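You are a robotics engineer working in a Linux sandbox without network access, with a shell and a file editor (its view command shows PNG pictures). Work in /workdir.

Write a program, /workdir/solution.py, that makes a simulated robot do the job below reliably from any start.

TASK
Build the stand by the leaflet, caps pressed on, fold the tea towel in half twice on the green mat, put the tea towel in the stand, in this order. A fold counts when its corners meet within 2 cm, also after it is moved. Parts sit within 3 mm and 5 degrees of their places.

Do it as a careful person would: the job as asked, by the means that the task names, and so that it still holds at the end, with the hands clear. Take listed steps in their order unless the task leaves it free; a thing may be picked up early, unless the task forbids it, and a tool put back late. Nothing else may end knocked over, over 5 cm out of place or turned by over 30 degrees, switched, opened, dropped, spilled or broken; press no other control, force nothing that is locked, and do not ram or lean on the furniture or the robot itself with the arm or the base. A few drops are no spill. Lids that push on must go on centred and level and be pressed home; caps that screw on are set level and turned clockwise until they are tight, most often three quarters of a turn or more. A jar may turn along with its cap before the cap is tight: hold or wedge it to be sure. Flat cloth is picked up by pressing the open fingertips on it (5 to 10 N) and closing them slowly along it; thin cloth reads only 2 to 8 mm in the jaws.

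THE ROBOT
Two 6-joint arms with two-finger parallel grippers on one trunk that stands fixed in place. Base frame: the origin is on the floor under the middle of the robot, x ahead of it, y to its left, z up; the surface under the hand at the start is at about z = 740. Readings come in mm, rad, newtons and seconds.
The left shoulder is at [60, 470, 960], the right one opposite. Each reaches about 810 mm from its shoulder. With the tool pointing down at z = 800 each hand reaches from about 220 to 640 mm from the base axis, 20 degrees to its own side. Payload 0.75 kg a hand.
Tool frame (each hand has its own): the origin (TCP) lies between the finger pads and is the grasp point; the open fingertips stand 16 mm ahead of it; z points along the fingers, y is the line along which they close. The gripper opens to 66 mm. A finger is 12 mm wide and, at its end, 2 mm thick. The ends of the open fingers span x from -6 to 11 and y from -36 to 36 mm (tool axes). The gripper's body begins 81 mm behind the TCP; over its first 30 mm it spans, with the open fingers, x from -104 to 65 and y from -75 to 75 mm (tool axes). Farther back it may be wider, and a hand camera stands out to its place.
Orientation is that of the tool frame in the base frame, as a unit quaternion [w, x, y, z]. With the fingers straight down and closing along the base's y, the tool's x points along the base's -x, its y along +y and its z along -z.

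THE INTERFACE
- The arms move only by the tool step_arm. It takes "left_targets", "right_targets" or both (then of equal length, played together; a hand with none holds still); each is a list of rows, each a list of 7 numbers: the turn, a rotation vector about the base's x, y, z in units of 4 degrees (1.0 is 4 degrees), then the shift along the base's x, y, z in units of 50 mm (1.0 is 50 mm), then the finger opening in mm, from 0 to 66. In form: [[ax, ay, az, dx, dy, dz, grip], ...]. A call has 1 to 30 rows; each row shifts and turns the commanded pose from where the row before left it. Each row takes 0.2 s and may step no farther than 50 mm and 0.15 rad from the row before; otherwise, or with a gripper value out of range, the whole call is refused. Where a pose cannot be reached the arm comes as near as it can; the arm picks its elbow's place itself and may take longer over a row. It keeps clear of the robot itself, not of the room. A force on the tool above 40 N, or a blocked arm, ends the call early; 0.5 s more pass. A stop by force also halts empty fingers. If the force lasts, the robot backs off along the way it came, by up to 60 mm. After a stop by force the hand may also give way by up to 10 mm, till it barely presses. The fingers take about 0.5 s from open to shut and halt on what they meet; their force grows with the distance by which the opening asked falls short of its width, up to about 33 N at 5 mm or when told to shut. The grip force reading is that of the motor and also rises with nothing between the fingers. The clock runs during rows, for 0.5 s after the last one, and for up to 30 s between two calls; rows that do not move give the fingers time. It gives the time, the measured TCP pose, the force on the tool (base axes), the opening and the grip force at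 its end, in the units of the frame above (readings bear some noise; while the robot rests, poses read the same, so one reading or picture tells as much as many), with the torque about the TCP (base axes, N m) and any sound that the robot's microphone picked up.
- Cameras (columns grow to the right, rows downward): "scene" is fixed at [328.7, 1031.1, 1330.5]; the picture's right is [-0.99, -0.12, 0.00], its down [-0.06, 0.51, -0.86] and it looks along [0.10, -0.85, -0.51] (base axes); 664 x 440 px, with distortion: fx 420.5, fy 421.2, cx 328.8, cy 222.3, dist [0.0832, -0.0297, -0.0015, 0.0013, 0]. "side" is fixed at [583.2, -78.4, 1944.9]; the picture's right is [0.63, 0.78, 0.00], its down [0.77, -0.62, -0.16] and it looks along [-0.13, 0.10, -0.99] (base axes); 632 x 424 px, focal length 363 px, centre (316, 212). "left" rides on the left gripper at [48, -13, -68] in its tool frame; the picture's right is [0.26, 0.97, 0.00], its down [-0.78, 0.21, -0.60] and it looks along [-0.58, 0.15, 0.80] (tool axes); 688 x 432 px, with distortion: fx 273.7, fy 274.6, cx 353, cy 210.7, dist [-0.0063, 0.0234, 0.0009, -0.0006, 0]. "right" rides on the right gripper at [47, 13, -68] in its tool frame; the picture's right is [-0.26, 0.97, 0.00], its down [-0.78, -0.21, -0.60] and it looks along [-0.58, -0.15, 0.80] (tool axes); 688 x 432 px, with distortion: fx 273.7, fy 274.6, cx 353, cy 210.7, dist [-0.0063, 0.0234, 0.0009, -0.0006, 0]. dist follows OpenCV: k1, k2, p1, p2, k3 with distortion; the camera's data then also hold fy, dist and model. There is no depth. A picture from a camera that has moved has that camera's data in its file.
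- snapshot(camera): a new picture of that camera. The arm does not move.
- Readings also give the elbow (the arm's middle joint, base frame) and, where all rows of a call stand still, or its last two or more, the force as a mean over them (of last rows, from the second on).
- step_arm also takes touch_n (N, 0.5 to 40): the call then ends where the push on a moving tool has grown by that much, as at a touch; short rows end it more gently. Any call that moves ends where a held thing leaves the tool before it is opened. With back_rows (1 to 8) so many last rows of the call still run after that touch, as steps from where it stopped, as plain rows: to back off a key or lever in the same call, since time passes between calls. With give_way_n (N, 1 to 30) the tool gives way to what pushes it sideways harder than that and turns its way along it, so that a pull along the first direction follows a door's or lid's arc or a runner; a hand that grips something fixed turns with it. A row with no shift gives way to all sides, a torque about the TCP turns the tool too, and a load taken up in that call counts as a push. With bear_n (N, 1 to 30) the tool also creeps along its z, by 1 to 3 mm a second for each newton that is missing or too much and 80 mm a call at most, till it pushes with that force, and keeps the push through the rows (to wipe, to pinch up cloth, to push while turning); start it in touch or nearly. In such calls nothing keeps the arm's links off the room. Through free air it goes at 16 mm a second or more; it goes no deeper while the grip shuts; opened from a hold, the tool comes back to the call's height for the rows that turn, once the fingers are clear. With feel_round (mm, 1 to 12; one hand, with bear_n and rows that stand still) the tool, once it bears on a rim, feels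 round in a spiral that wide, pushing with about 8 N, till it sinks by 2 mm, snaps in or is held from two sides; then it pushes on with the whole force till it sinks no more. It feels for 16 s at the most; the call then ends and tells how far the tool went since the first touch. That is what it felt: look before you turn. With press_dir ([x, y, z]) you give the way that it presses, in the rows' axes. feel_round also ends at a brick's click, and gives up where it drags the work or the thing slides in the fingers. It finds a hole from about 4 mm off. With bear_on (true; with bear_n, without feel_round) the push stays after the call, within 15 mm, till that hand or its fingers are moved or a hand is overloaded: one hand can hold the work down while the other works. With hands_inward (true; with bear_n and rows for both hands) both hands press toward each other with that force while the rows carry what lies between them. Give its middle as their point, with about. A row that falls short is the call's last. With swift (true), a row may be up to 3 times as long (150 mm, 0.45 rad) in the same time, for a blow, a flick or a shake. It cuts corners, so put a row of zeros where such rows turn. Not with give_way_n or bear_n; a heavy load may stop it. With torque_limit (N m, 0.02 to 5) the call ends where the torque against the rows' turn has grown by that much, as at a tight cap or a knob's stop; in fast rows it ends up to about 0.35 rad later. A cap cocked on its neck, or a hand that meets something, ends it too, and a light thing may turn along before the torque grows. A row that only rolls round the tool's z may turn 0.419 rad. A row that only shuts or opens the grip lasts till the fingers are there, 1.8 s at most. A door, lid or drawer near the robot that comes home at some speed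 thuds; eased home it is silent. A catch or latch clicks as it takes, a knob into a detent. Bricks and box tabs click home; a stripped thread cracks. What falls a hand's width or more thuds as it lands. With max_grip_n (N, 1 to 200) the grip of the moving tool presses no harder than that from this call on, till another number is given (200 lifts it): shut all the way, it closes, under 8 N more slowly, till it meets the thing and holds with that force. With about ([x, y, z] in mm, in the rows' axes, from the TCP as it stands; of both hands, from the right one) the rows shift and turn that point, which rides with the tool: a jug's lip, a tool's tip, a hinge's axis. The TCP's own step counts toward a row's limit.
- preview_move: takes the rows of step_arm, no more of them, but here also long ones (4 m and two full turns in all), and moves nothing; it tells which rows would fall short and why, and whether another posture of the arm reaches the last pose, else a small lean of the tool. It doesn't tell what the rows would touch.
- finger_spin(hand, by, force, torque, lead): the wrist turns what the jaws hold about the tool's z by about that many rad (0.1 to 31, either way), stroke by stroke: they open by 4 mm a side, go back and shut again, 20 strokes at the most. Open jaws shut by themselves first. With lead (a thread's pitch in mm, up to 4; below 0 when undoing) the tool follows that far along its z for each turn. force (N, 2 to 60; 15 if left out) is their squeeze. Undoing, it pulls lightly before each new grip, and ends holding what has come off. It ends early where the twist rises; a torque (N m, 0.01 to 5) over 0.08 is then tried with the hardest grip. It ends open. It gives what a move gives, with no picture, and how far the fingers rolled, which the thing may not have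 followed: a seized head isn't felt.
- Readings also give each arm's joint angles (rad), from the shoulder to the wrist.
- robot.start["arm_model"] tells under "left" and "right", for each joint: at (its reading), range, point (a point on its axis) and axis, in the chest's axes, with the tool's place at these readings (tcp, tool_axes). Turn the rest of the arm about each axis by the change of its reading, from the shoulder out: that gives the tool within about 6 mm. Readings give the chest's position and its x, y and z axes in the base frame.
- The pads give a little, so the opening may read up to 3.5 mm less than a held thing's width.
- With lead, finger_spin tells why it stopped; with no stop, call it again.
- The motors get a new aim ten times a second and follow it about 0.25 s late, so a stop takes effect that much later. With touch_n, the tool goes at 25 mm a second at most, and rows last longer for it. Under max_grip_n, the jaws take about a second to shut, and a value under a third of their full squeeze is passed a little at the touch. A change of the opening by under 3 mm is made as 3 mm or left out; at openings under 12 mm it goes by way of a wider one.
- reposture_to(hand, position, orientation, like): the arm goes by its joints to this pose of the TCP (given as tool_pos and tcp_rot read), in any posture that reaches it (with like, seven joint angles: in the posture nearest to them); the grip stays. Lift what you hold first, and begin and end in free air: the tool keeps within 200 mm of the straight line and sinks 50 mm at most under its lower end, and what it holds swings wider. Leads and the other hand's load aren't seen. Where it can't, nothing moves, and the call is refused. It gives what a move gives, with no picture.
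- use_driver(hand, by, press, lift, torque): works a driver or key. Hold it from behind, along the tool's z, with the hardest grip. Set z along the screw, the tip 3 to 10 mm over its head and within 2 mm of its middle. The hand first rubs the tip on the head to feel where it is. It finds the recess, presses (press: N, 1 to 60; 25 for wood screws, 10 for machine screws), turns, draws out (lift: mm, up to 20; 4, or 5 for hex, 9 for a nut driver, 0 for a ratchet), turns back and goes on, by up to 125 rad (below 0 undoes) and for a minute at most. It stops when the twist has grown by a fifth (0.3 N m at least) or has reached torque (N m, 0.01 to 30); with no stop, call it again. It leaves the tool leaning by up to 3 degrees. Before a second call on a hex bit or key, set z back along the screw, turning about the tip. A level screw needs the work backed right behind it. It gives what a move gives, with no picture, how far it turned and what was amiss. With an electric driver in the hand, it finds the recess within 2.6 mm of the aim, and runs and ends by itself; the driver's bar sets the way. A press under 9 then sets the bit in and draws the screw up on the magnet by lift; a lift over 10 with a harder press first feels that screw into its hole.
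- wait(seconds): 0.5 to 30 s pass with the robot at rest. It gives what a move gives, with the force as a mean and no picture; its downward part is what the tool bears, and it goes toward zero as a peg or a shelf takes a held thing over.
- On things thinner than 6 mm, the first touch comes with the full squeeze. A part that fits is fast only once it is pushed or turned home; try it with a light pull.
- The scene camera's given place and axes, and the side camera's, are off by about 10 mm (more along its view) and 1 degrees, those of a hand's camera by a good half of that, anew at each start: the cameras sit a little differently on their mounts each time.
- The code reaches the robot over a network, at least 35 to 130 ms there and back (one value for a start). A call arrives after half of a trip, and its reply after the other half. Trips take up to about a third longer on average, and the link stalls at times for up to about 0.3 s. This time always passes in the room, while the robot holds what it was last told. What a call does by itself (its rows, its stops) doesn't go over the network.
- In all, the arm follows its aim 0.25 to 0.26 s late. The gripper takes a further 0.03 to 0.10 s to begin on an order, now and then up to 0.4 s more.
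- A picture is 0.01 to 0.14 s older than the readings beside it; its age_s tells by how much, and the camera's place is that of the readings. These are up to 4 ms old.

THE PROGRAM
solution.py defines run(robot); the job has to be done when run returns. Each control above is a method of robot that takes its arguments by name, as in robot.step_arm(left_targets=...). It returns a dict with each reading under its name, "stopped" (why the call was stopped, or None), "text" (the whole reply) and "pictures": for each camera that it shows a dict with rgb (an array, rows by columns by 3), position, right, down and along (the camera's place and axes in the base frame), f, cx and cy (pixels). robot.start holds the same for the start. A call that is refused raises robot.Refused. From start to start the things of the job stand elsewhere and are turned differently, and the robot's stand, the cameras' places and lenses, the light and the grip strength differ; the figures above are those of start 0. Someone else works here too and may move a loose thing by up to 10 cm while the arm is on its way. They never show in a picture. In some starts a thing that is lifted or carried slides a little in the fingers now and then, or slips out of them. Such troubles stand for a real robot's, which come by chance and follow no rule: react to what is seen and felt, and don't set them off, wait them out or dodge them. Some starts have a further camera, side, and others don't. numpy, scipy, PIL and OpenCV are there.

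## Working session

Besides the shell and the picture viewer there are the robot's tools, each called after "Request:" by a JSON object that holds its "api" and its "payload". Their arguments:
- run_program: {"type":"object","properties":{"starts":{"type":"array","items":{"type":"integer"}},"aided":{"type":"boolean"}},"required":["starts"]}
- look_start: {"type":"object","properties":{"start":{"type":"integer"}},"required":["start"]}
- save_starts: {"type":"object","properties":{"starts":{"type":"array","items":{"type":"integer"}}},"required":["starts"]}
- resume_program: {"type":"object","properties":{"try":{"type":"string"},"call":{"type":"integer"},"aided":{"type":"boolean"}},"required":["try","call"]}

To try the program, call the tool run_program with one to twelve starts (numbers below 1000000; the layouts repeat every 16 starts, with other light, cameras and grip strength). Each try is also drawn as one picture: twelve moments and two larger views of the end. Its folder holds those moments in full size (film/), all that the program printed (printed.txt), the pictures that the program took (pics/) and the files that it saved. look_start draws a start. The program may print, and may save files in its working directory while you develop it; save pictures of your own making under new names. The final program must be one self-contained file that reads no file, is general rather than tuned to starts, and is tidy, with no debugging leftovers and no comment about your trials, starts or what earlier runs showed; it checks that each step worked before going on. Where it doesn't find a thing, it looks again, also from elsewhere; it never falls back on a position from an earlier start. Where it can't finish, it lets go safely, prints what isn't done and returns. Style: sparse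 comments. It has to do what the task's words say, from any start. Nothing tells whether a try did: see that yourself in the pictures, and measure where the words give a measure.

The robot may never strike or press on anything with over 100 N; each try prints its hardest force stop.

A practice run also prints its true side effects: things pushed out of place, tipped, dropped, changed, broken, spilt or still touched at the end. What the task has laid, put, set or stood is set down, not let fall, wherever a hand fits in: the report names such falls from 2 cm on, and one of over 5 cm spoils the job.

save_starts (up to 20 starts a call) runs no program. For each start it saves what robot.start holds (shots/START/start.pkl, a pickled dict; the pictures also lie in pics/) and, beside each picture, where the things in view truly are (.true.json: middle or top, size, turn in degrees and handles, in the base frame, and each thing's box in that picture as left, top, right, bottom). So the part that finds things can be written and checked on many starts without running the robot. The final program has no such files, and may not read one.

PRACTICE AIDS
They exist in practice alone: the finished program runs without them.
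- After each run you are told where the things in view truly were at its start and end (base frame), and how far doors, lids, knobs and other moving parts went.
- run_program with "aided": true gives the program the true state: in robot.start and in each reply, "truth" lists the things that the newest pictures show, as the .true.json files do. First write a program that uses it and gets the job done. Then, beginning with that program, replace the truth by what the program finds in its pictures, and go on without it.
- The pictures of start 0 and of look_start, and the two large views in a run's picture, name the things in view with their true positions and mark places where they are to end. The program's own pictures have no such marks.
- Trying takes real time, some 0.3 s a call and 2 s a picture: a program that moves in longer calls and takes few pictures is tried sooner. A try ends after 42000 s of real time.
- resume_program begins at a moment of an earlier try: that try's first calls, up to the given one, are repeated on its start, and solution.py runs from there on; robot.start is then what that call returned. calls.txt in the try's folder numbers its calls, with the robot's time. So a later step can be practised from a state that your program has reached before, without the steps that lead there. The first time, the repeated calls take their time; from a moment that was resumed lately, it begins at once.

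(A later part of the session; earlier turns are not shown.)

```bash
cd /workdir && cat src/g_build.py | sed -n 1,330p
```

```text
# ---------------------------------------------------------------- building the stand

MIDDLE, ROOMY = np.array([[430.0, 0.0, CLOTH], [390.0, -30.0, CLOTH + 2]])
ACROSS = rz(np.pi / 2)
LEAFLET = [(LONG, frame([0, -DOWEL_Y, 0])), (LONG, frame([0, DOWEL_Y, 0])),
           (SHORT, frame([DOWEL_X, 0, 11], ACROSS)), (SHORT, frame([-DOWEL_X, 0, 11], ACROSS)),
           (LONG, frame([0, -DOWEL_Y, 22])), (LONG, frame([0, DOWEL_Y, 22])),
           (SHORT, frame([DOWEL_X, 0, 33], ACROSS)), (SHORT, frame([-DOWEL_X, 0, 33], ACROSS)),
           (BOARD, frame([DOWEL_X, 0, 44], ACROSS))]
CAP_SEATS = np.array([[-DOWEL_X, y, SLATS_TOP + CAP_HEIGHT / 2] for y in (-DOWEL_Y, DOWEL_Y)])
CARRY = {'left': TABLE + 50, 'right': BASE + WOOD_TOP + 22}
LEFT_VIEWS = ((300, 420, 5), (410, 330, 5), (520, 430, 5), (640, 350, 12), (750, 400, 25))
RIGHT_VIEWS = ((330, -430, 5), (500, -380, 5))
LEFT_SIDE, RIGHT_SIDE, BOTH_SIDES = ((200, 60), (900, 780)), ((180, -780), (820, -100)), ((180, -780), (900, 780))
FLAT_VIEWS, FALLEN_VIEWS = ((190, 9, 9), (250, 9, 20), (330, 22, 15)), ((260, 24, 5), (330, 24, 15))
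TIPPED_VIEWS = (230, 9, 35), (260, 9, 28), (200, 9, 8), (230, 9, -20)
PECKS = np.array([[0, 0, 0], [0, 0, 0], [0, 2, 0], [0, -2, 0], [-2, 0, 0], [2, 0, 0]])


def spine(bar, pose):
    return apply(pose, np.linspace(*bar.holes, 40)[2:-2])


def side_lean(arm, pose):
    """How far the hand has to lean across a slat at pose to reach it."""
    grip = leaned(arm, tool_pose(pose[:3, 3] + TIP * UP, bearing(pose[:, 0])), pose[:3, 3], margin=0.03)
    return np.arcsin(abs(grip[2, 1]))


def holds_on_edge(arm):
    return arm.opening < (SLAT_HEIGHT + SLAT_WIDTH) / 2 - 1


class Builder(Hands):
    """Puts the stand together. The left hand passes the parts to the right one by laying them on the mat."""

    def __init__(self, robot):
        super().__init__(robot)
        self.mat = self.swap = self.stand = self.board = None
        self.slats, self.caps, self.built, self.capped = [], [], [], []
        self.troubled, self.misses = False, 0
        self.trials = []  #dev

    def prepare(self):
        shots = []
        for arm in self.arms:
            self.resync(arm, tool_pose(arm.shoulder + [260, 0, 40], 0))
        for arm in self.arms:
            for pose in calibration_poses(arm, MIDDLE):
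                self.move(arm, pose)
                shots.append(self.shoot(arm, 'cal'))
            self.rest(arm)
        if calibrate(self.arms, shots, MIDDLE) > 1:
            raise Trouble('the hand cameras could not be calibrated')
        self.mat = find_mat(shots)
        self.swap = np.array([self.mat[0, 3] - 154, 0.3 * self.mat[1, 3], TABLE])

    def survey(self, arm, views):
        return [self.look(arm, np.array([x, y, TRAY]), 0, 370, 10, tilt, 'survey') for x, y, tilt in views]

    def survey_parts(self):
        """Finds the loose slats and caps; after a trouble they may lie anywhere."""
        shots, region = self.survey(self.left, LEFT_VIEWS), BOTH_SIDES if self.troubled else LEFT_SIDE
        for arm, views in zip(self.arms, ((), RIGHT_VIEWS)) if self.troubled else ():
            shots += self.survey(arm, [(x, arm.side * 130, 8) for x in (600, 450, 300)] + list(views))
            self.rest(arm)
        fitted = [apply(spot, points) for bar, spot in self.built for points in bar.shape.corners]
        shots = [shot.without(fitted + [seat + points for seat in CAP_SEATS for points in CAP], self.stand) for shot in shots]
        self.slats, self.caps = find_slats(shots, *region), find_caps(shots, *region)
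        say('SLATS', *['%s(%d,%d,%d)%.2f' % (bar.name[0], *pose[:3, 3], merit) for bar, pose, merit in self.slats], np.array(self.caps).ravel())  #dev
        return shots

    def tipped_slat(self, bar, shots):
        """The pose of a slat of that kind that lies on its edge, if too few lie flat and there is one."""
        flat = [slat for slat in self.slats if slat[2] > max(0.7, 0.8 * self.slats[0][2])]
        if sum(part[0] is bar for part in flat + self.built) < 4:
            guesses = distinct(flat + [guess for shot in shots for guess in tipped_guesses(shot, TIPPED[bar])])
            for guess in [pose for kind, pose, _ in guesses if kind.tipped][:5]:
                arm = self.nearer_arm(guess[:3, 3])
                try:
                    return self.measure(arm, TIPPED[bar], guess)
                except Trouble:
                    self.rest(arm)
        return None

    def nearer_arm(self, spot):
        return self.left if spot[1] > -20 else self.right

    def survey_stand(self):
        shots = self.survey(self.right, RIGHT_VIEWS)
        pose, reds = find_stand(shots, self.mat, SLAT_HEIGHT * (len(self.built) // 2), *RIGHT_SIDE)
        if reds < 0.3:
            raise Trouble('the base of the stand was not found')
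        self.stand = pose
        return shots

    def stand_shape(self):
        corners = [apply(spot, block) for bar, spot in self.built for block in bar.shape.blocks]
        return stand_shape([(pair.min(0), pair.max(0)) for pair in corners] + [(seat - 11, seat + 11) for seat in self.capped])

    def measure_stand(self, bar=None, held=None):
        """Brings the stand's pose up to date from two close views."""
        for surveyed in (False, True):
            ahead = bearing(self.stand[:, 0])
            shots = [self.look(self.right, apply(self.stand, spot), ahead + turn, 270, 12, tilt, 'stand')
                     for spot, turn, tilt in (([-100, 60, 0], -0.2, 16), ([100, -60, 0], 1.5, 18))]
            if bar:
                shots = [shot.without(bar.shape.corners, shot.tool @ held) for shot in shots]
            shape = self.stand_shape()
            pose = search(shape, self.stand, shots, np.array([6, 6, 0, 0, 0, 2]))
            pose, support = fit(shape, pose, shots, np.array([3, 3, 1, 0.1, 0.1, 1]))
            say('STAND', pose[:3, 3], float(deg(bearing(pose[:, 0]))), support, 'moved', (inverse(self.stand) @ pose)[:3, 3], deg(turn_of(inverse(self.stand) @ pose)))  #dev
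            keep('stand', self.calls, pose, len(self.built))  #dev
            if support > (0.45 if surveyed or norm((pose - self.stand)[:2, 3]) < 3 else 0.6):
                self.stand = pose
                return shots
            self.survey_stand()
        raise Trouble('the stand was not found')

    def check_stand(self, bar, held):
        """One more look at the stand, with the hand turned as it is for a long slat."""
        shot = self.look(self.right, apply(self.stand, [-100, 60, 0]), bearing(self.stand[:, 0]) - 0.2, 230, 12, 16, 'check')
        shot = shot.without(bar.shape.corners, shot.tool @ held)
        pose, support = fit(self.stand_shape(), self.stand, [shot], np.array([1, 1, 0.1, 0.05, 0.05, 0.3]))
        say('   check', support, (inverse(self.stand) @ pose)[:3, 3])  #dev
        if support < 0.5 or norm((pose - self.stand)[:2, 3]) > 2:
            self.measure_stand(bar, held)
        elif bar is LONG:
            self.stand = pose

    def measure(self, arm, bar, guess):
        """The pose of the bar that lies nearest to guess."""
        for _ in range(3):
            centre, shots, pose, merit = apply(guess, [0, 0, SLAT_HEIGHT]), [], guess, 0
            for view in FALLEN_VIEWS if bar is FALLEN else TIPPED_VIEWS if bar.tipped else FLAT_VIEWS:
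                shots.append(self.look(arm, centre, handy(arm, centre, bearing(guess[:, 1])), *view, tag='bar'))
                if bar in (BOARD, FALLEN):
                    found = [find_board(shots[-1], bar, guess)]
                elif bar.tipped:
                    found = [find_tipped(shots[-1], bar, guess)]
                else:
                    found = [slat[1:] for slat in find_slats(shots, centre[:2] - 220, centre[:2] + 220) if slat[0] is bar]
                found = [option for option in found if norm(option[0][:2, 3] - centre[:2]) < 130]
                nearest = min(found or [(guess, 0)], key=lambda option: norm(option[0][:2, 3] - centre[:2]))
                pose, merit = nearest if nearest[1] > merit else (pose, merit)
                say('BAR', bar.name, pose[:3, 3], float(deg(bearing(pose[:, 0]))), float(merit), len(found))  #dev
                if merit > (0.55 if bar is BOARD else 0.7):
                    break
            if merit < 0.45:
                break
            if norm(pose[:2, 3] - centre[:2]) < 20:
                return pose
            guess = pose
        raise Trouble(f'a {bar.name} is not where it was')

    def take(self, arm, bar, pose):
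        """Grips a bar in its middle; returns its pose in the hand."""
        tips = apply(pose, [0, 0, SIGN_GRIP if bar is BOARD else 3.5])
        grip = tool_pose(tips + TIP * UP, handy(arm, tips, bearing(pose[:, 0])))
        grip = leaned(arm, grip, tips, margin=0.03)
        grip = raised(grip, 6 * np.abs(grip[2, :2]).sum())
        width = self.grasp(arm, grip, 22 if bar is BOARD else 38 if bar.tipped else 32)
        say('TAKE', arm.name, bar.name, width, (inverse(arm.pose) @ pose)[:3, 3], deg(np.arcsin(grip[2, :2])))  #dev
        if not (4.5 < width < 9.5 if bar is BOARD else 7.5 < width < 19.5):
            self.let_go(arm)
            raise Trouble(f'the {arm.name} hand missed a {bar.name}')
        return squared(inverse(arm.pose) @ pose)

    def put(self, arm, held, pose, height, *by_way_of, wider=14.0):
        """Sets the held thing down at pose, carrying it at the given height."""
        tool = pose @ inverse(held)
        self.travel(arm, *by_way_of, raised(tool, height - pose[2, 3]), raised(tool, 20), height=height + (tool - pose)[2, 3])
        self.lower(arm, tool)
        self.let_go(arm, wider)

    def lay_on_swap(self, arm, held):
        """A tipped slat is set down where the hand has room to lean, so far that it settles on its face."""
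        pose = frame(ROOMY if holds_on_edge(arm) else self.swap, rz(np.sign(held[0, 0]) * arm.side * np.pi / 2))
        place = frame(ROOMY + [12, 0, 7], ry(-rad(46)) @ pose[:3, :3]) if holds_on_edge(arm) else pose
        clear_of_leaflet = shifted(arm.goal, [min(self.mat[0, 3] + 20 - arm.goal[0, 3], 0), 0, CARRY[arm.name] + held[2, 3] - arm.goal[2, 3]])
        self.put(arm, held, place, CARRY[arm.name], *[clear_of_leaflet] * (arm is self.left))
        return pose

    def park_board(self, lift):
        """Eases the price board up by lift and takes it out between the dowels to a bare spot of the table."""
        if self.board is not None:
            self.stand_board_up()
        arm, shots = self.right, self.survey_stand()
        pose = self.measure(arm, BOARD, self.stand @ frame(axes=ACROSS) if self.board is None else self.board)
        footprint = [[x, y, 0] for x in range(-120, 121, 10) for y in (-20, 0, 20)]
        spots = [raised(self.stand @ frame([x, y, 0]), TABLE - BASE) for x, y in ((0, -190), (40, -190), (80, -190), (0, -170))]
        spot = max(spots, key=lambda spot: min(share_of(WOOD, apply(spot, footprint), shots), 0.95))
        held = self.take(arm, BOARD, pose)
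        spot = spot if held[0, 0] < 0 else spot @ HALF_TURN
        between = np.abs(apply(inverse(self.stand) @ pose, BOARD.holes)[:, 0]).max() < 70
        height = BASE + 12 if between else CARRY[arm.name]
        gate = at_height(spots[0][:3, 3], height + held[2, 3])
        try:
            self.move(arm, raised(arm.goal, lift), speed=8)
            self.put(arm, held, spot, height, *(frame(gate, tool[:3, :3]) for tool in (arm.goal, spot @ inverse(held))))
        finally:
            level = BASE if apply(inverse(self.stand), arm.goal[:3, 3])[1] > -113 else TABLE
            self.board = frame(at_height(arm.goal[:3, 3], level), rz(bearing((arm.goal @ held)[:, 0])))
        self.measure_stand()

    def stand_board_up(self):
        """If the price board has fallen, the right hand holds it up by its edges for the left one to take by its faces."""
        left, right = self.arms
        try:
            pose = self.measure(right, FALLEN, self.board)
        except Trouble:
            return
        tips = at_height(apply(pose, [45, 21, 0]), self.board[2, 3] + 1.5)
        if not 47 < self.grasp(right, leaned(right, tip_pose(tips, handy(right, tips, bearing(pose[:, 0]))), tips), OPEN) < 56:
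            self.let_go(right)
            raise Trouble('the right hand missed the fallen price board')
        aloft, grip = frame(ROOMY + 160 * UP, rz(-0.4) @ rx(np.pi / 4)), tip_pose(SIGN_GRIP * UP, np.pi)
        tool = aloft @ frame([0, -SLAT_HEIGHT / 2, SLAT_WIDTH / 2], rz(np.pi) @ rx(np.pi / 2)) @ grip
        self.travel(right, aloft @ inverse(pose) @ right.pose)
        self.travel(left, shifted(tool, -90 * tool[:3, 2]), opening=40)
        self.move(left, tool, speed=50)
        self.settle(left, right, within=1.5)
        self.shoot(left, 'handover'); peek(self, 'handover')  #dev
        if not 4.5 < self.jaws(left, 0) < 11:
            self.let_go(left, OPEN)
            raise Trouble('the left hand missed the price board')
        say('HANDOVER', left.opening, right.opening, left.force, right.force)  #dev
        self.let_go(right)
        self.rest(right)
        self.board = frame(self.swap, ACROSS)
        self.put(left, inverse(grip), self.board, CARRY['left'])
        self.rest(left)
        self.board = self.measure(right, BOARD, self.board)

    def bring_near(self, arm, bar, pose):
        """Rakes a slat toward the robot with the shut fingers until it can be gripped, as far as the table is bare."""
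        centre, heading = pose[:3, 3], arm.natural_heading(pose[:3, 3])
        ahead = toward(heading + wrap(bearing(pose[:, 1]) - heading, np.pi))
        shot, by = self.look(arm, centre - 125 * ahead, heading, 260, 4, 4, 'lane'), -20 * ahead
        while norm(by) < 120 and side_lean(arm, shifted(pose, by)) > rad(11):
            lane = apply(shifted(pose, by - 24 * ahead - SLAT_HEIGHT * UP), np.linspace(*bar.holes * [1.1, 1, 1], 40))
            if share_of(WOOD, lane, [shot]) < 0.93:
                break
            by -= 5 * ahead
        points = [centre + 16 * ahead + 3 * UP + share * by for share in (0, 0.3, 0.6, 1)]
        hook = [tip_pose(point, heading, least_pitch(arm, point, heading, 0.08, 45)) for point in points]
        self.travel(arm, raised(hook[0], 45), raised(hook[0], 18), opening=0)
        self.settle(arm, within=2)
        self.move_together({arm: hook[:1]}, speed=30, push={arm: -2 * UP})
        say('DRAG', centre, by, apply(arm.pose, TIP * UP) - apply(arm.goal, TIP * UP), arm.force); self.shoot(arm, 'rake')  #dev
        self.move_together({arm: hook[1:]}, speed=40, push={arm: -2 * UP})
        self.move(arm, raised(shifted(hook[-1], 6 * ahead), 50), speed=100)
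        self.jaws(arm, OPEN)
        return shifted(pose, by)

    def pass_slat(self, bar):
        """Lays a slat of that kind where the right hand takes it: a tipped or stray one first, else the nearest."""
        if not any(slat[0] is bar for slat in self.slats):
            shots = self.survey_parts()
            pose = self.tipped_slat(bar, shots) if self.troubled else None
            if pose is not None:
                return self.hand_over(TIPPED[bar], pose)
        ranks = {k: (merit < 0.75, pose[1, 3] > 130, norm(pose[:2, 3] - self.left.shoulder[:2]))
                 for k, (kind, pose, merit) in enumerate(self.slats) if kind is bar}
        if not ranks:
            raise Trouble(f'no {bar.name} was found')
        pose = self.slats.pop(min(ranks, key=ranks.get))[1]
        if norm(pose[:2, 3] - self.swap[:2]) < 30:
            return pose
        arm = self.nearer_arm(pose[:3, 3])
        pose = self.measure(arm, bar, pose)
        for _ in range(3):
            if side_lean(arm, pose) < rad(17):
                break
            pose = self.measure(arm, bar, self.bring_near(arm, bar, pose))
        return self.hand_over(bar, pose)

    def hand_over(self, bar, pose):
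        arm = self.nearer_arm(pose[:3, 3])
        pose = self.lay_on_swap(arm, self.take(arm, bar, pose))
        self.rest(arm)
        return pose

    def take_to_mount(self, bar, guess):
        """The right hand takes a bar; returns its exact pose in the hand and a picture of it there."""
        arm = self.right
        pose = self.measure(arm, bar, guess)
        if pose[:3, 0] @ guess[:3, 0] < 0:
            pose = pose @ HALF_TURN
        held = self.take(arm, bar, pose)
        if bar is not BOARD and holds_on_edge(arm):
            return self.take_to_mount(bar, self.lay_on_swap(arm, held))
        shot = self.shoot(arm, 'ref')
        pose, support = fit(bar.shape, shot.tool @ held, [shot], np.array([0.01, 1, 0.1, 0.1, 0.1, 0.5]))
        held = inverse(shot.tool) @ pose
        say('HELD', held[:3, 3], float(deg(wrap(bearing(held[:, 0]), np.pi))), deg(held[2, :2]), support)  #dev
        if support < 0.3 and bar is not BOARD:
            raise Trouble(f'a {bar.name} does not lie in the hand as it should')
        return held, shot

    def wiggle(self, arm, held, depth, bias):
        """Sinks by depth while the ends of the held bar wander, so that each hole passes over its dowel."""
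        start, rows = arm.goal, []
        for k in range(1, 41):
            wrist = frame(-HAND * UP, spin(held[:3, 1] * rad(0.65) * np.sin(np.pi * k / 10))) @ frame(HAND * UP)
            swing = held @ frame(axes=rz(rad(1.3) * np.sin(np.pi * k / 4))) @ inverse(held)
            rows.append(arm.reading_for(raised(start, -depth * k / 40) @ wrist @ swing) + bias)
        arm.goal = raised(start, -depth)
        return self.send({arm: rows})

    def mount(self, bar, spot, held, before):
        """Threads the held bar on its dowels, the taller one first, and lowers it; False if it is still in the hand."""
        arm, ends = self.right, bar.holes * [1, 1, 0]
        tool = self.stand @ spot @ inverse(held)
        if bar is not BOARD and tool[:3, 0] @ toward(handy(arm, tool[:3, 3], heading_of(tool))) > 0:
            spot = spot @ HALF_TURN
        tops = np.where(apply(spot, ends)[:, 0] > 0, WOOD_TOP, RED_TOP)

        def pivot(tag):
            rough, fine = pivot_in_hand(before, self.shoot(arm, tag), bar, held)
            return rough - error if np.isnan(fine) else fine

        def heights(angle):
            return apply(inverse(self.stand) @ arm.pose @ pivoted(held, angle), ends)[:, 2]

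        self.check_stand(bar, held)
        place = self.stand @ shifted(spot, PECKS[self.misses % len(PECKS)])
        aim = raised(place, tops.max() - spot[2, 3]) @ inverse(held)
```

```bash
cd /workdir && cat src/g_build.py | sed -n 330,560p; cat src/i_run.py
```

```text
        aim = raised(place, tops.max() - spot[2, 3]) @ inverse(held)
        self.travel(arm, raised(aim, 20), height=aim[2, 3] + 20)
        bias = self.home_in(arm, raised(aim, 6), within=0.55)
        rough, fine = pivot_in_hand(before, self.shoot(arm, 'hover'), bar, held)
        seat = raised(arm.goal, (place @ inverse(held) - arm.goal)[2, 3])
        at = (apply(inverse(self.stand) @ arm.pose @ held, ends) - apply(spot, ends))[:, :2].ravel()  #dev
        if abs(rough) > rad(1.8) if np.isnan(fine) else not -1.1 < deg(fine) < 0.6:
            say('SLID')  #dev
            self.move(arm, raised(aim, 30))
            return False
        error = np.nan_to_num(rough - fine)
        angle = rough - error
        for top in np.unique(tops)[::-1]:
            stopped = self.wiggle(arm, held, heights(angle)[tops == top].max() - top + 6, bias)
            if not stopped and heights(angle).min() > top - 4.5 and bar is not LONG:
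                self.press(arm, [6, 10], aim[2, 3] - 4)
            angle = pivot('engaged')
            say('PECK', bar.name, self.misses, heights(angle) - tops, float(deg(angle)), at, (apply(inverse(self.stand) @ arm.pose @ held, ends) - apply(spot, ends))[:, :2].ravel(), arm.force)  #dev
            if stopped or heights(angle)[tops == top].max() > top - 2:
                break
        else:
            self.sink(arm, [raised(seat, -2)], bias, 3.0)
            if heights(angle).mean() > spot[2, 3] + 2:
                self.press(arm, [6, 10], seat[2, 3] + 1)
            say('SEAT', heights(0) - spot[2, 3], arm.force, (inverse(self.stand @ spot) @ arm.pose @ held)[:3, 3])  #dev
            if heights(0).mean() < spot[2, 3] + 5.5:
                self.let_go(arm)
                return True
            angle = pivot('stuck')
        self.misses += 1
        level = raised(place, min(heights(angle).max(), tops.max()) - spot[2, 3]) @ inverse(pivoted(held, angle))
        level = level if abs(angle) > rad(4) else arm.goal
        self.move(arm, level, raised(level, aim[2, 3] + 35 - level[2, 3]), speed=60)
        if arm.force[2] > -5.5 or abs(pivot('lifted') - angle) < rad(6):
            return False
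        self.move(arm, level, speed=60)
        self.let_go(arm)
        raise Trouble(f'a {bar.name} sticks on its dowels')

    def fetch_and_mount(self, bar, spot):
        self.misses = 0
        if bar is BOARD and self.troubled:
            self.stand_board_up()
        guess = self.board if bar is BOARD else self.pass_slat(bar)
        for _ in range(10):
            held, before = self.take_to_mount(bar, guess)
            if self.mount(bar, spot, held, before):
                return
            if bar is BOARD:
                self.put(self.right, held, self.right.taken @ held, CARRY['right'])
            else:
                guess = self.lay_on_swap(self.right, held)
            self.measure_stand()
        raise Trouble(f'a {bar.name} does not go on its dowels')

    def sits(self, bar, spot, felt):
        """Whether the pictures show the bar at its spot; they have to show it more clearly if it was not felt to seat."""
        shots = self.measure_stand()
        share = share_of(bar.colour, spine(bar, self.stand @ spot), shots)
        _, support = fit(bar.shape, self.stand @ spot, shots, np.array([1, 1, 1, 0.1, 0.1, 0.3]))
        say('BUILT', len(self.built), float(share), float(support), 'call', self.calls, felt)  #dev
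        return support + 0.3 * share > (0.5 if bar is BOARD else 0.58 if felt else 0.89) and (felt or share > 0.5)

    def add(self, count):
        """Puts on the part that the leaflet has after so many others."""
        bar, spot = LEAFLET[count]
        if len(self.built) == count:
            if not (self.troubled and self.sits(bar, spot, felt=False)):
                self.fetch_and_mount(bar, spot)
            self.built.append((bar, spot))
        if not self.sits(bar, spot, felt=True):
            self.built.pop()
            raise Trouble(f'a {bar.name} is not in its place')

    def measure_cap(self, arm, spot, least=0.8):
        """The pose of the cap near spot, and how well it fits."""
        for _ in range(3):
            heading = arm.natural_heading(spot)
            shots = [self.look(arm, spot, heading, 160, 14, 12, 'cap')]
            found = find_caps(shots, spot[:2] - 130, spot[:2] + 130, spot[2])
            if not found:
                break
            aimed, spot = spot, min(found, key=lambda cap: norm(cap - spot))
            if norm(aimed - spot) < 25:
                shots.append(self.look(arm, spot, heading - arm.side * 0.5, 190, 14, 38, 'cap'))
                pose, overlap = cap_pose(shots, spot)
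                say('CAP', pose[:3, 3], pose[:3, 2], overlap)  #dev
                if overlap > least:
                    return pose, overlap
        raise Trouble('a cap is not where it was')

    def take_cap(self, arm, pose, grip):
        width = self.grasp(arm, grip, 38)
        say('TAKE cap', width, (inverse(arm.pose) @ pose)[:3, 3], deg(np.arcsin(grip[2, :2])))  #dev
        if not 19 < width < 25:
            self.let_go(arm)
            raise Trouble(f'the {arm.name} hand missed a cap')
        held = inverse(arm.pose) @ pose
        held[1, 3] = 0
        return held

    def take_upright_cap(self, arm, pose):
        tips = pose[:3, 3] - 4.5 * UP
        grip = leaned(arm, tool_pose(tips + TIP * UP, arm.natural_heading(tips)), pose[:3, 3] + 3 * UP, margin=0.01)
        return self.take_cap(arm, frame(pose[:3, 3], rz(heading_of(grip))), grip)

    def put_cap(self, arm, held, tool):
        """Sets the held cap down at the place of tool, with the hand turned that way; it rights itself from a small tilt."""
        axes, heading = (tool @ held)[:3, :3], arm.natural_heading(arm.goal[:3, 3])
        place = frame(tool[:3, 3] - (np.concatenate(CAP) @ axes[2]).min() * UP, axes)
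        nearer = arm.shoulder + min(norm((arm.goal[:3, 3] - arm.shoulder)[:2]), 500) * toward(heading)
        self.put(arm, held, place, CARRY[arm.name] + 5, tool_pose(at_height(nearer, CARRY[arm.name] + 20), heading), wider=24)
        return place[:3, 3]

    def turn_cap(self, arm, pose):
        """Takes a cap that is not upright with the hand leaning one way and sets it down leaning the other."""
        centre, head = pose[:3, 3], pose[:3, 2]
        heading = bearing(head) if head[2] > -0.9 else arm.natural_heading(centre)
        way = np.sign(toward(heading) @ toward(handy(arm, centre, heading)))
        roomy = centre[0] + 140 * np.cos(heading) > 240
        grip = tool_pose(centre, handy(arm, centre, heading), -way * rad(33) * roomy)
        held = self.take_cap(arm, pose, leaned(arm, shifted(grip, -9 * grip[:3, 2]), centre, margin=0.03))
        return self.put_cap(arm, held, tool_pose(self.swap + [0, arm.side * 100 * (way < 0), 0], -arm.side * np.pi / 2, way * rad(35)))

    def upright_cap(self, arm, spot):
        for _ in range(7):
            pose, _ = self.measure_cap(arm, spot)
            if pose[2, 2] > 0.9:
                return pose
            spot = self.turn_cap(arm, pose)
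        raise Trouble('a cap does not stand upright')

    def pass_cap(self):
        """Stands a cap where the right hand takes it."""
        if not self.caps:
            self.survey_parts()
        if not self.caps:
            raise Trouble('no cap was found')
        self.caps.sort(key=lambda spot: norm(spot - self.swap))
        spot = self.caps.pop(0)
        arm = self.nearer_arm(spot)
        pose = self.upright_cap(arm, spot)
        spot = pose[:3, 3]
        if norm((spot - self.swap)[:2]) > 35:
            held = self.take_upright_cap(arm, pose)
            spot = self.put_cap(arm, held, tool_pose(self.swap, arm.natural_heading(self.swap), min(np.arccos(-held[2, 2]), rad(22))))
        self.rest(arm)
        return spot

    def over_dowel(self, seat, held):
        """The tool's pose in which the held cap stands on top of that seat's dowel."""
        arm = self.right
        for again in (False, True):
            if again:
                self.measure_stand()
            top = apply(self.stand, at_height(seat, RED_TOP))
            heading = arm.natural_heading(top)
            shot = self.look(arm, top, heading, 125, 14, 10, 'stub')
            stub, overlap = match(STUB, frame(top), [shot], [red_near(shot, top - 5 * UP, 12)], [2, 2, 0, 0])
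            if overlap > 0.7:
                break
        cap = shot.tool @ held
        seen, covers = match(CAP, cap, [shot], [red_near(shot, cap[:3, 3], 15)], [1, 1, 0, 0])
        say('STUB', stub[:3, 3] - top, overlap, 'in hand', (inverse(cap) @ seen)[:3, 3], covers)  #dev
        if overlap < 0.7 or covers < 0.75 or norm((seen - cap)[:3, 3]) > 4:
            raise Trouble('a cap or its dowel is not where it was')
        return frame(stub[:3, 3] + CAP_HEIGHT / 2 * UP, rz(heading - arm.side * CAMERA_TURN)) @ inverse(seen) @ shot.tool

    def set_cap(self, seat):
        """Fetches a cap and feels it onto its dowel. It is only let go once it has sunk."""
        arm = self.right
        held = self.take_upright_cap(arm, self.upright_cap(arm, self.pass_cap()))
        for _ in range(3):
            aim = self.over_dowel(seat, held)
            aim = shifted(aim, self.trials.pop(0) if self.trials else np.zeros(3))  #dev
            self.move(arm, raised(aim, 22))
            bias = self.home_in(arm, raised(aim, 5), within=0.5)
            self.sink(arm, [raised(arm.goal, -4)], bias, 1.0)
            say('   touch', (arm.pose - aim)[:3, 3], arm.force); t = self.clock  #dev
            felt = self.send({arm: [arm.aim] * 3}, bear_n=8, feel_round=4, press_dir=[0, 0, -1])
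            say('CAPSUNK', self.clock - t, (arm.pose - aim)[:3, 3], arm.opening, felt)  #dev
            if arm.pose[2, 3] < aim[2, 3] - 3.5 or self.snaps > len(self.capped):
                self.let_go(arm, 24)
                self.measure_stand()
                return
            self.move(arm, raised(arm.goal, 30), speed=60)
        raise Trouble('a cap does not go on its dowel')

    def cap_sits(self, seat):
        """Whether there is a cap on that seat's dowel. A cocked one is squeezed upright, across the way that it was held."""
        arm, place = self.right, apply(self.stand, seat)
        try:
            pose, overlap = self.measure_cap(arm, place, 0.6)
        except Trouble:
            return False
        say('CAPPED', pose[:3, 3] - place, overlap)  #dev
        if norm(pose[:3, 3] - place) > 18:
            return False
        if overlap < 0.86 and self.snaps == len(self.capped):
            self.grasp(arm, tool_pose(place + TIP * UP, arm.natural_heading(place) + np.pi / 2), 50)
            self.let_go(arm)
        return True

    def press_cap(self, seat):
        arm, head = self.right, apply(self.stand, seat + CAP_HEIGHT / 2 * UP)
        above = tool_pose(head + (TIP + 3) * UP, arm.natural_heading(head))
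        self.travel(arm, raised(above, 40), raised(above, 14), opening=0)
        self.settle(arm, within=1.5, tries=3)
        self.follow({arm: [above]}, speed=30)
        self.press(arm, [5, 8, 12, 16, 20, 25, 30] if self.snaps == len(self.capped) else [], 0)
        say('PROUD', apply(inverse(self.stand) @ arm.pose, TIP * UP)[2] - SLATS_TOP - CAP_HEIGHT)  #dev
        self.move(arm, raised(arm.pose, 40), speed=60)
        self.jaws(arm, OPEN)

    def add_cap(self, count):
        """Puts on the cap that comes after so many others. Each snaps once as it goes home."""
        seat = CAP_SEATS[count]
        if len(self.capped) == count:
            if not (self.troubled and self.cap_sits(seat)):
                self.set_cap(seat)
                if not self.cap_sits(seat):
                    raise Trouble('a cap did not stay on its dowel')
            if self.snaps == count:
                self.press_cap(seat)
            if self.snaps == count:
                raise Trouble('a cap is not home')
            self.capped.append(seat)
        self.measure_stand()


# ---------------------------------------------------------------- the whole job

class Job(Folder):
    def steps(self):
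        steps = [('calibrating the hands', self.prepare), ('clearing the base', self.clear_base), ('making room', self.make_room)]
        steps += [(f'part {count + 1} of the stand', functools.partial(self.add, count)) for count in range(len(LEAFLET))]
        steps += [(f'cap {count + 1}', functools.partial(self.add_cap, count)) for count in range(len(CAP_SEATS))]
        return steps + [('the first fold', self.fold_lengthwise), ('the second fold', self.fold_across),
                        ('smoothing the hem', self.smooth), ('matching the corners', self.match_corners),
                        ('putting the towel in the stand', self.stow), ('laying the towel flat', self.tidy),
                        ('matching the corners again', self.match_again)]

    def make_room(self):
        self.square_towel(22)
        self.free_hands()

    def attempt(self, step):
        """Runs a step; returns what went wrong, if anything did."""
        try:
            step()
        except (Trouble, self.robot.Refused) as trouble:
            say('TROUBLE', self.calls, trouble, '|', *[f.name for f in traceback.extract_tb(trouble.__traceback__)[1:]]); peek(self, 'trouble')  #dev
            return trouble
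        return None

    def work(self, steps):
        for done, (name, step) in enumerate(steps):
            for self.troubled in [False] + 5 * [True]:
                trouble = self.attempt(step)
                if trouble is None:
                    break
                self.slats, self.caps = [], []
                self.attempt(self.free_hands)
            else:
                print(f'Stopped at {name}: {trouble}. Not done: {", ".join(name for name, _ in steps[done:])}.')
                return
            checkpoint(self, name)  #dev


def run(robot):
    job = Job(robot)
    job.work(job.steps())
```

```bash
cd /workdir && cat src/b_arm.py src/f_hand.py
```

```text
# ---------------------------------------------------------------- arms

UPPER_ARM, FOREARM, HAND = np.array([59.6, 0.0, 300.0]), 300.0, 199.8
TIP = 16.0
OPEN = 66.0
SIDEWAYS = [0, 3, 5]
JOINT_LOW = np.array([-2.0, -1.6, 0.45, -2.6, 0.15, -2.9])
JOINT_HIGH = np.array([2.0, 1.17, 2.95, 2.6, 2.1, 2.9])
FRICTION, LOAD_FRICTION = rad([0.33, 0.1, 0.38, 0.15, 0.1, 0.2]), rad([0, 0.08, 0, 0, 0, 0])
SAG = rad([0.0, 0.13, 0.085, 0.0, 0.0, 0.0])
GIVE = rad([0.25, 0.25, 0.25, 0.8, 0.6, 0.8])


class Arm:
    """Kinematics, calibration and friction state of one arm."""

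    def __init__(self, name, start):
        self.name = name
        self.side = 1 if name == 'left' else -1
        self.shoulder = np.array(start['arm_model'][name]['point'][1]) + start['chest position']
        self.errors = np.zeros(16)
        self.tint = np.ones(3, np.float32)
        self.grip, self.taken = OPEN, None
        self.update(start)
        self.aim, self.steps = self.read.copy(), 0
        self.slack = np.zeros(6)
        self.goal = self.pose
        self.mount = inverse(self.fk(self.read)) @ camera_pose(start['pictures'][name])

    def update(self, reply):
        w, x, y, z = reply[self.name + '_tcp_rot']
        axes = Rotation.from_quat([x, y, z, w]).as_matrix()
        self.read = self.ik(frame(reply[self.name + '_tool_pos'], axes))
        self.opening = reply[self.name + '_grip_width']
        self.force = np.array(reply[self.name + '_contact_force'])

    def fk(self, q):
        upper = rz(q[0]) @ ry(q[1])
        fore = upper @ ry(q[2])
        axes = fore @ rz(q[3]) @ ry(q[4]) @ rz(q[5])
        return frame(self.shoulder + upper @ UPPER_ARM + FOREARM * fore[:, 2] + HAND * axes[:, 2], axes)

    def ik(self, pose):
        wrist = pose[:3, 3] - HAND * pose[:3, 2] - self.shoulder
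        upper, crook = norm(UPPER_ARM), np.arctan2(UPPER_ARM[0], UPPER_ARM[2])
        bend = np.arccos(np.clip((wrist @ wrist - upper ** 2 - FOREARM ** 2) / (2 * upper * FOREARM), -1, 1))
        waist = bearing(wrist)
        lift = (np.arctan2(norm(wrist[:2]), wrist[2]) - crook
                - np.arctan2(FOREARM * np.sin(bend), upper + FOREARM * np.cos(bend)))
        rest = (rz(waist) @ ry(lift + bend + crook)).T @ pose[:3, :3]
        return np.array([waist, lift, bend + crook, bearing(rest[:, 2]),
                         np.arccos(np.clip(rest[2, 2], -1, 1)), np.arctan2(rest[2, 1], -rest[2, 0])])

    def margin(self, pose):
        """How far the nearest joint is from its limit at this pose; below zero it is out of reach."""
        q = self.ik(pose)
        return min((q - JOINT_LOW).min(), (JOINT_HIGH - q).min())

    @staticmethod
    def load(q):
        """Rough gravity torque on each joint, N m."""
        fore = ry(q[1] + q[2])
        hand = fore @ rz(q[3]) @ ry(q[4])
        lever = np.cross(hand[:, 2], -0.7 * UP)
        elbow = lever[1] + 4.1 * fore[0, 2]
        shoulder = elbow + 0.024 * (ry(q[1]) @ UPPER_ARM)[0]
        return np.array([0.0, shoulder, elbow, lever @ fore[:, 2], lever @ hand[:, 1], 0.0])

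    def offsets(self, q, errors=None):
        errors = self.errors if errors is None else errors
        flex = np.r_[0, errors[12:16], 0] * (self.load(q) - [0, 8, 4, 0, 0, 0])
        return rad(errors[:6] + flex)

    def true_camera(self, q, errors=None):
        errors = self.errors if errors is None else errors
        mount = frame(self.mount[:3, 3] + errors[6:9], spin(rad(errors[9:12])) @ self.mount[:3, :3])
        return self.fk(q + self.offsets(q, errors)) @ mount

    @property
    def pose(self):
        return self.fk(self.read + self.offsets(self.read))

    def reading_for(self, pose):
        q = self.ik(pose)
        return q - self.offsets(q)

    def lag(self, q, slack):
        """How far the joints rest from their aim after moving in the directions slack (-1 to 1)."""
        load = self.load(q)
        return SAG * load - slack * (FRICTION + LOAD_FRICTION * np.abs(load))

    def torques(self, q, force):
        """The joint torques, in N m, with which the fingertips exert a force."""
        tip = apply(self.fk(q), TIP * UP)
        return np.array([(apply(self.fk(q + 1e-3 * joint), TIP * UP) - tip) @ force for joint in np.eye(6)])

    def natural_heading(self, point):
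        return bearing(point - self.shoulder)


def camera_pose(picture):
    axes = np.array([picture['right'], picture['down'], picture['along']], float).T
    return frame(picture['position'], Rotation.from_matrix(axes).as_matrix())


class Rig:
    """Moves the arms to true poses and takes pictures."""

    def __init__(self, robot):
        self.robot = robot
        self.left, self.right = Arm('left', robot.start), Arm('right', robot.start)
        self.arms = (self.left, self.right)
        self.snaps = 0
        self.clock = 0.0  #dev
        self.calls = 0  #dev
        self.truth = robot.start.get('truth')  #dev

    def note(self, reply):
        for arm in self.arms:
            arm.update(reply)
        self.snaps += bool(re.search(r'heard:.*snap', reply['text']))
        self.clock = reply['clock']  #dev
        self.calls += 1  #dev
        self.reply = reply  #dev
        for line in reply['text'].split('\n'):  #dev
            if 'sound' in line.lower() or 'heard' in line.lower(): say('   SOUND', self.calls, line)  #dev
        return reply

    def aim_at(self, arm, q):
        """Gives the arm an absolute aim: steps let its aim drift, and after a stop it is not known."""
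        aim = arm.fk(q)
        x, y, z, w = Rotation.from_matrix(aim[:3, :3]).as_quat()
        self.note(self.robot.reposture_to(hand=arm.name, position=aim[:3, 3].tolist(), orientation=[w, x, y, z]))
        arm.aim, arm.steps = q, 0

    def resync(self, arm, pose):
        q = arm.reading_for(pose)
        arm.goal, arm.slack = pose, np.clip((q - arm.read) / rad(0.3), -1, 1)
        self.aim_at(arm, q - arm.lag(q, arm.slack))

    def send(self, aims, grips=None, **options):
        """Plays joint aims, {arm: [q, ...]}, ramping to any new grips; returns why it was stopped, if it was."""
        count, first = len(next(iter(aims.values()))), 0
        widths = {arm: np.linspace(arm.grip, (grips or {}).get(arm, arm.grip), count + 1)[1:] for arm in aims}
        while first < count:
            rows, part = {}, slice(first, first + 30)
            for arm, path in aims.items():
                poses = [arm.fk(q) for q in [arm.aim] + path[part]]
                rows[arm.name + '_targets'] = [
                    [*(deg(turn_of(b @ inverse(a))) / 4).tolist(), *((b - a)[:3, 3] / 50).tolist(), float(width)]
                    for a, b, width in zip(poses, poses[1:], widths[arm][part])]
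                arm.aim, arm.grip, arm.steps = path[part][-1], widths[arm][part][-1], arm.steps + 1
            reply = self.note(self.robot.step_arm(**rows, **options))
            keep('step', self.calls, [(a.name, a.aim.copy(), a.read.copy(), a.force, np.array(reply[a.name + '_moment']), reply.get(a.name + '_mean force'), a.slack.copy()) for a in aims])  #dev
            stopped = reply['stopped'] or ('out of reach' if 'out of reach' in reply['text'] else None)
            if stopped: say('   STOP', stopped, [l for l in reply['text'].split('\n') if 'reach' in l])  #dev
            slip = re.search(r'row (\d+).*left the tool', stopped or '')
            if slip and grips:
                # Cloth that shifts between moving jaws counts as lost.
                first += int(slip[1])
                for arm in aims:
                    arm.grip = widths[arm][first - 1]
                    self.aim_at(arm, aims[arm][first - 1])
            elif stopped:
                for arm in aims:
                    self.resync(arm, arm.pose)
                return stopped
            else:
                first += 30
        return None

    @staticmethod
    def eased(paths, speed):
        """The places on the paths, counted in poses, of rows that ease in and out."""
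        spans = np.max([[max(norm((b - a)[:3, 3]), 270 * norm(turn_of(b @ inverse(a))), 1e-3)
                         for a, b in zip(path, path[1:])] for path in paths], axis=0)
        marks, steps = np.r_[0, np.cumsum(spans)], []
        while sum(steps) < marks[-1]:
            steps.insert(0, min(0.2 * speed, 6.0 * 2 ** min(len(steps), 4)))
        if len(steps) > 3:
            steps = [steps[0] / 2] + steps
        return np.interp(np.cumsum(steps) / sum(steps) * marks[-1], marks, np.arange(len(marks)))

    def follow(self, paths, speed=180.0, pressing=False, push=None, **options):
        """Moves along {arm: [pose, ...]} together, at no speed a row to each pose.

        push is {arm: the force to exert, one for all poses or one for each}.
        """
        paths = {arm: [arm.goal] + path for arm, path in paths.items()}
        count = len(next(iter(paths.values())))
        places = self.eased(paths.values(), speed) if speed else range(1, count)
        aims, slacks = {}, {}
        for arm, path in paths.items():
            aims[arm] = []
            last, slack = arm.reading_for(path[0]), arm.slack
            for place in places:
                k = min(int(place), count - 2)
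                pose = blend(path[k], path[k + 1], place - k)
                q = arm.reading_for(pose)
                if arm.margin(pose) < min(-0.06, arm.margin(path[0]) - 0.01) or abs(q[5] - last[5]) > 1:
                    raise Trouble(f'the {arm.name} arm cannot reach {pose[:3, 3].round()}')
                torque = arm.torques(q, np.resize(push[arm], (count - 1, 3))[min(int(np.ceil(place)), count - 1) - 1]) if push else np.zeros(6)
                slack = np.clip(slack + (q - last) / rad(0.1), -1, 1)
                slack[1:3] = np.where(np.abs(torque) > 0.3, np.sign(torque), slack)[1:3]
                if pressing:
                    slack[1] = max(slack[1], 0.3)
                last = q
                aims[arm].append(q + GIVE * torque - arm.lag(q, slack))
            slacks[arm] = slack
        aims = self.within_limits(aims)
        for arm, path in paths.items():
            arm.goal, arm.slack = path[-1], slacks[arm]
        return self.send(aims, **options)

    @staticmethod
    def within_limits(aims):
        """Splits the rows that would step too far."""
        out = {arm: [] for arm in aims}
        for row in zip(*aims.values()):
            lasts = [out[arm][-1] if out[arm] else arm.aim for arm in aims]
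            pairs = [(arm.fk(a), arm.fk(b)) for arm, a, b in zip(aims, lasts, row)]
            parts = int(max(max(norm((b - a)[:3, 3]) / 47, norm(turn_of(b @ inverse(a))) / 0.143) for a, b in pairs)) + 1
            for arm, a, b in zip(aims, lasts, row):
                out[arm] += [a + (b - a) * (k + 1) / parts for k in range(parts)]
        return out

    def move(self, arm, *poses, speed=180.0):
        """A free move; a wide turn of the wrist goes the way that its joint allows."""
        if arm.steps > 10 and arm.goal[2, 3] > TABLE + 120:
            with contextlib.suppress(self.robot.Refused):
                self.aim_at(arm, arm.aim)
        path = [arm.goal]
        for pose in poses:
            start, roll = path[-1], (arm.ik(path[-1])[5], arm.ik(pose)[5])
            if abs(roll[1] - roll[0]) > 1.5:
                for share in (0.25, 0.5, 0.75):
                    fingers = unit(start[:3, 2] + share * (pose[:3, 2] - start[:3, 2]))
                    axes = spin(np.cross(start[:3, 2], fingers)) @ start[:3, :3]
                    q = arm.ik(frame(blend(start, pose, share)[:3, 3], axes))
                    path.append(arm.fk(np.r_[q[:5], roll[0] + share * (roll[1] - roll[0])]))
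            path.append(pose)
        self.move_together({arm: path[1:]}, speed)

    def move_together(self, paths, speed=180.0, **options):
        stopped = self.follow(paths, speed, **options)
        if stopped:
            raise Trouble(f'a move was stopped: {stopped}')

    def settle(self, *arms, within=1.0, tries=5):
        """Works off what friction left of the way to the goal."""
        for _ in range(tries):
            aims = {}
            for arm in arms:
                miss = arm.goal @ inverse(arm.pose)
                if max(norm((arm.goal - arm.pose)[:3, 3]), 130 * norm(turn_of(miss))) < within:
                    continue
                q = arm.reading_for(arm.goal)
                due = np.abs(q - arm.read) > within * rad([0.055, 0.055, 0.08, 0.15, 0.15, 0.2])
                way = np.sign(q - arm.read)
                onward = due & (way * arm.slack > 0.99)
                arm.slack = np.where(due, way, arm.slack)
                aim = np.where(onward, arm.aim + q - arm.read, np.where(due, q - arm.lag(q, 0.85 * arm.slack), arm.aim))
                aims[arm] = [(arm.aim + aim) / 2, aim]
            if not aims or self.send(aims):
                break
            say('      settle', *[np.r_[(a.goal - a.pose)[:3, 3], deg(turn_of(a.goal @ inverse(a.pose)))] for a in aims])  #dev

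    def home_in(self, arm, pose, within=0.35, tries=14):
        """Comes down onto pose again and again, each time with only the joints that are still off."""
        want = arm.reading_for(pose)
        out, radius = toward(want[0]), norm((pose[:3, 3] - arm.shoulder)[:2])
        away = rad([0.6, -1.2, -1.3, 0.8, 2.5, 1.0])
        lag, back = arm.lag(want, -np.sign(away)), arm.lag(want, np.sign(away))
        moving, count, still = np.ones(6, bool), np.zeros(6), arm.aim
        for attempt in range(tries):
            rows = [want + away - back] * 2 + [want + share * away - lag for share in (0.5, 0.15, 0)]
            if self.send({arm: [np.where(moving, row, still) for row in rows]}):
                raise Trouble('the hand was stopped above the stand')
            count += moving
            lag += moving * (arm.read - arm.aim - lag) / np.minimum(count, 3)
            still = arm.aim.copy()
            still[SIDEWAYS] = (arm.read - (lag + back) / 2)[SIDEWAYS]
            miss, turn = apply(pose, TIP * UP) - apply(arm.pose, TIP * UP), turn_of(pose @ inverse(arm.pose))[2]
            allowed = within * (1 + 0.08 * attempt)
            swing = miss @ np.cross(UP, out)
            moving[0] = abs(swing) > allowed
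            moving[[1, 2, 4]] = abs(miss @ out) > 1.3 * allowed or abs(miss[2]) > 2
            want[0] = arm.read[0] + moving[0] * swing / radius
            twist = turn - (want[0] - arm.read[0])
            moving[3], moving[5] = False, 130 * abs(twist) > allowed
            want[5] = arm.read[5] - twist
            say('      home', np.array([miss @ out, swing, miss[2], deg(turn)]), moving.astype(int))  #dev
            if not moving.any():
                break
        arm.goal, arm.slack = arm.pose, -np.sign(away)
        arm.slack[SIDEWAYS] = 0
        return still - arm.read

    def jaws(self, arm, opening, rows=1, **options):
        arm.grip = opening
        self.send({arm: [arm.aim] * rows}, **options)
        return arm.opening

    def shoot(self, arm, tag=''):
        reply = self.robot.snapshot(camera=arm.name)
        picture = reply['pictures'][arm.name]
        self.truth = reply.get('truth')  #dev
        shot = Shot(picture, arm)
        say('   shot', self.calls + 1, arm.name, tag, 't', self.clock, arm.pose[:3, 3])  #dev
        self.calls += 1  #dev
        keep('shot', self.calls, tag, arm.name, {**picture, 'rgb': packed(picture['rgb']), 'tint': arm.tint}, arm.errors.copy(), arm.mount, arm.opening, self.truth)  #dev
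        return shot


# ---------------------------------------------------------------- looking, taking and setting down

CAMERA_TURN = rad(14.5)
CLEAR = TABLE + 145


def leaned(arm, pose, pivot=None, margin=0.1):
    """The pose, leaned away from the shoulder about pivot just enough to be in reach."""
    pivot = pose[:3, 3] if pivot is None else pivot
    axis = toward(arm.natural_heading(pivot) - np.pi / 2)
    for angle in rad(np.arange(0, 60, 2.0)):
        option = frame(pivot, spin(axis * angle)) @ shifted(pose, -pivot)
        if arm.margin(option) > margin or arm.ik(option)[4] < JOINT_LOW[4] + margin:
            return option
    return pose


def view_pose(arm, target, heading, distance, slant=9.0, tilt=0.0):
    """The camera faces heading and sees target slant degrees below its picture's top, tilt degrees off the vertical."""
    pose = tool_pose(target, heading - arm.side * CAMERA_TURN)
    sight = rz(heading) @ ry(np.pi - rad(slant)) @ UP
    pose = shifted(pose, -distance * sight - pose[:3, :3] @ arm.mount[:3, 3])
    pose = frame(target, spin(toward(heading - np.pi / 2) * rad(tilt - slant))) @ shifted(pose, -target)
    return leaned(arm, pose, target, 0.15)


def tip_pose(point, heading, pitch=0.0):
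    """The tool with the lowest corner of its fingertips at point."""
    pose = tool_pose(point, heading, pitch)
    return shifted(pose, -pose[:3, :3] @ [8 * np.tanh(pitch * 8), 0, TIP])


def least_pitch(arm, point, heading, margin=0.12, most=40):
    for pitch in rad(np.arange(0, most + 1, 2.5)):
        if arm.margin(tip_pose(point, heading, pitch)) > margin:
            break
    return pitch


def handy(arm, point, heading):
    """heading or its opposite, whichever suits the wrist; it is biased toward the middle of the table."""
    best = arm.natural_heading(point) - 0.25 * arm.side
    return best + wrap(heading - best, np.pi)


class Hands(Rig):
    """Moves that serve every kind of part."""

    def travel(self, arm, *poses, height=CLEAR, opening=None):
        """Goes to the first pose over the given height, and on through the others."""
        start, end = arm.goal, poses[0]
        over = [leaned(arm, raised(pose, height - pose[2, 3]), margin=0.0) for pose in (start, end) if pose[2, 3] < height - 1]
        if opening is not None and start[2, 3] < height - 1:
            self.move(arm, over.pop(0))
        arm.grip = arm.grip if opening is None else opening
        self.move(arm, *over, *poses)

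    def rest(self, arm):
        self.travel(arm, tool_pose(arm.shoulder + [280, 0, 20], 0))

    def look(self, arm, target, heading, distance, slant=9.0, tilt=9.0, tag=''):
        self.travel(arm, view_pose(arm, target, heading, distance, slant, tilt), opening=OPEN if arm.grip else None)
        return self.shoot(arm, tag)

    def grasp(self, arm, pose, opening):
        """Comes down along the fingers and shuts them; returns the width held."""
        back = -pose[:3, 2]
        self.travel(arm, shifted(pose, 45 * back), shifted(pose, 22 * back), opening=opening)
        self.settle(arm, within=2.5, tries=2)
        self.lower(arm, pose)
        arm.taken = pose
        return self.jaws(arm, 0)

    def lower(self, arm, pose):
        """Comes down to pose, the last of the way by the readings."""
        self.move(arm, raised(pose, 5), speed=50)
        for _ in range(2):
            left = arm.pose[2, 3] - pose[2, 3]
            if left > 1.2:
                self.sink(arm, [raised(arm.goal, -min(left - 0.3, 7))], arm.aim - arm.reading_for(arm.goal), 4.0)

    def let_go(self, arm, by=14.0):
        width = min(arm.opening + by, OPEN)
        if self.jaws(arm, width) < width - 4:
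            self.jaws(arm, width, 3)
        arm.taken = None
        self.move(arm, leaned(arm, shifted(arm.goal, -30 * arm.goal[:3, 2]), margin=0.0), speed=100)

    def free_hands(self):
        """Puts back what the hands hold and takes them out of the way."""
        for arm in sorted(self.arms, key=lambda arm: arm.taken is not None):
            if arm.taken is not None and self.jaws(arm, 0) > 4:
                self.travel(arm, raised(arm.taken, 20))
                self.lower(arm, arm.taken)
            elif arm.grip < 1 < arm.opening:
                self.lay_down(arm)
            if arm.grip < 1:
                self.let_go(arm)
            self.rest(arm)

    def lay_down(self, arm):
        """Lowers held cloth until the fingertips are at the table or touch something, and opens wide."""
        with contextlib.suppress(Trouble):
            self.follow({arm: [leaned(arm, raised(arm.goal, TABLE + TIP + 10 - arm.goal[2, 3]))]}, 40, touch_n=12)
        self.let_go(arm, OPEN)

    def sink(self, arm, poses, bias, step):
        """Goes through poses in short rows, with the offset of the aim that home_in has found."""
        rows = []
        for a, b in zip([arm.goal] + poses, poses):
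            count = int(norm((b - a)[:3, 3]) / step) + 1
            rows += [arm.reading_for(blend(a, b, (k + 1) / count)) + bias for k in range(count)]
        arm.goal = poses[-1]
        return self.send({arm: rows + rows[-1:]})

    def press(self, arm, forces, floor):
        """Pushes straight down with each force in turn, until the tool is down to floor or something snaps in."""
        bias, snaps = arm.aim - arm.reading_for(arm.goal), self.snaps
        for force in forces:
            arm.goal = frame(at_height(arm.goal[:3, 3], arm.pose[2, 3]), arm.goal[:3, :3])
            if arm.goal[2, 3] < floor or self.snaps > snaps:
                break
            q = arm.reading_for(arm.goal)
            aim = q + bias + GIVE * arm.torques(q, -force * UP)
            stopped = self.send({arm: [(arm.aim + aim) / 2, aim, aim]})
            say('   press', force, (arm.pose - arm.goal)[:3, 3], deg(turn_of(arm.pose @ inverse(arm.goal))), arm.force)  #dev
            if stopped:
                break
```

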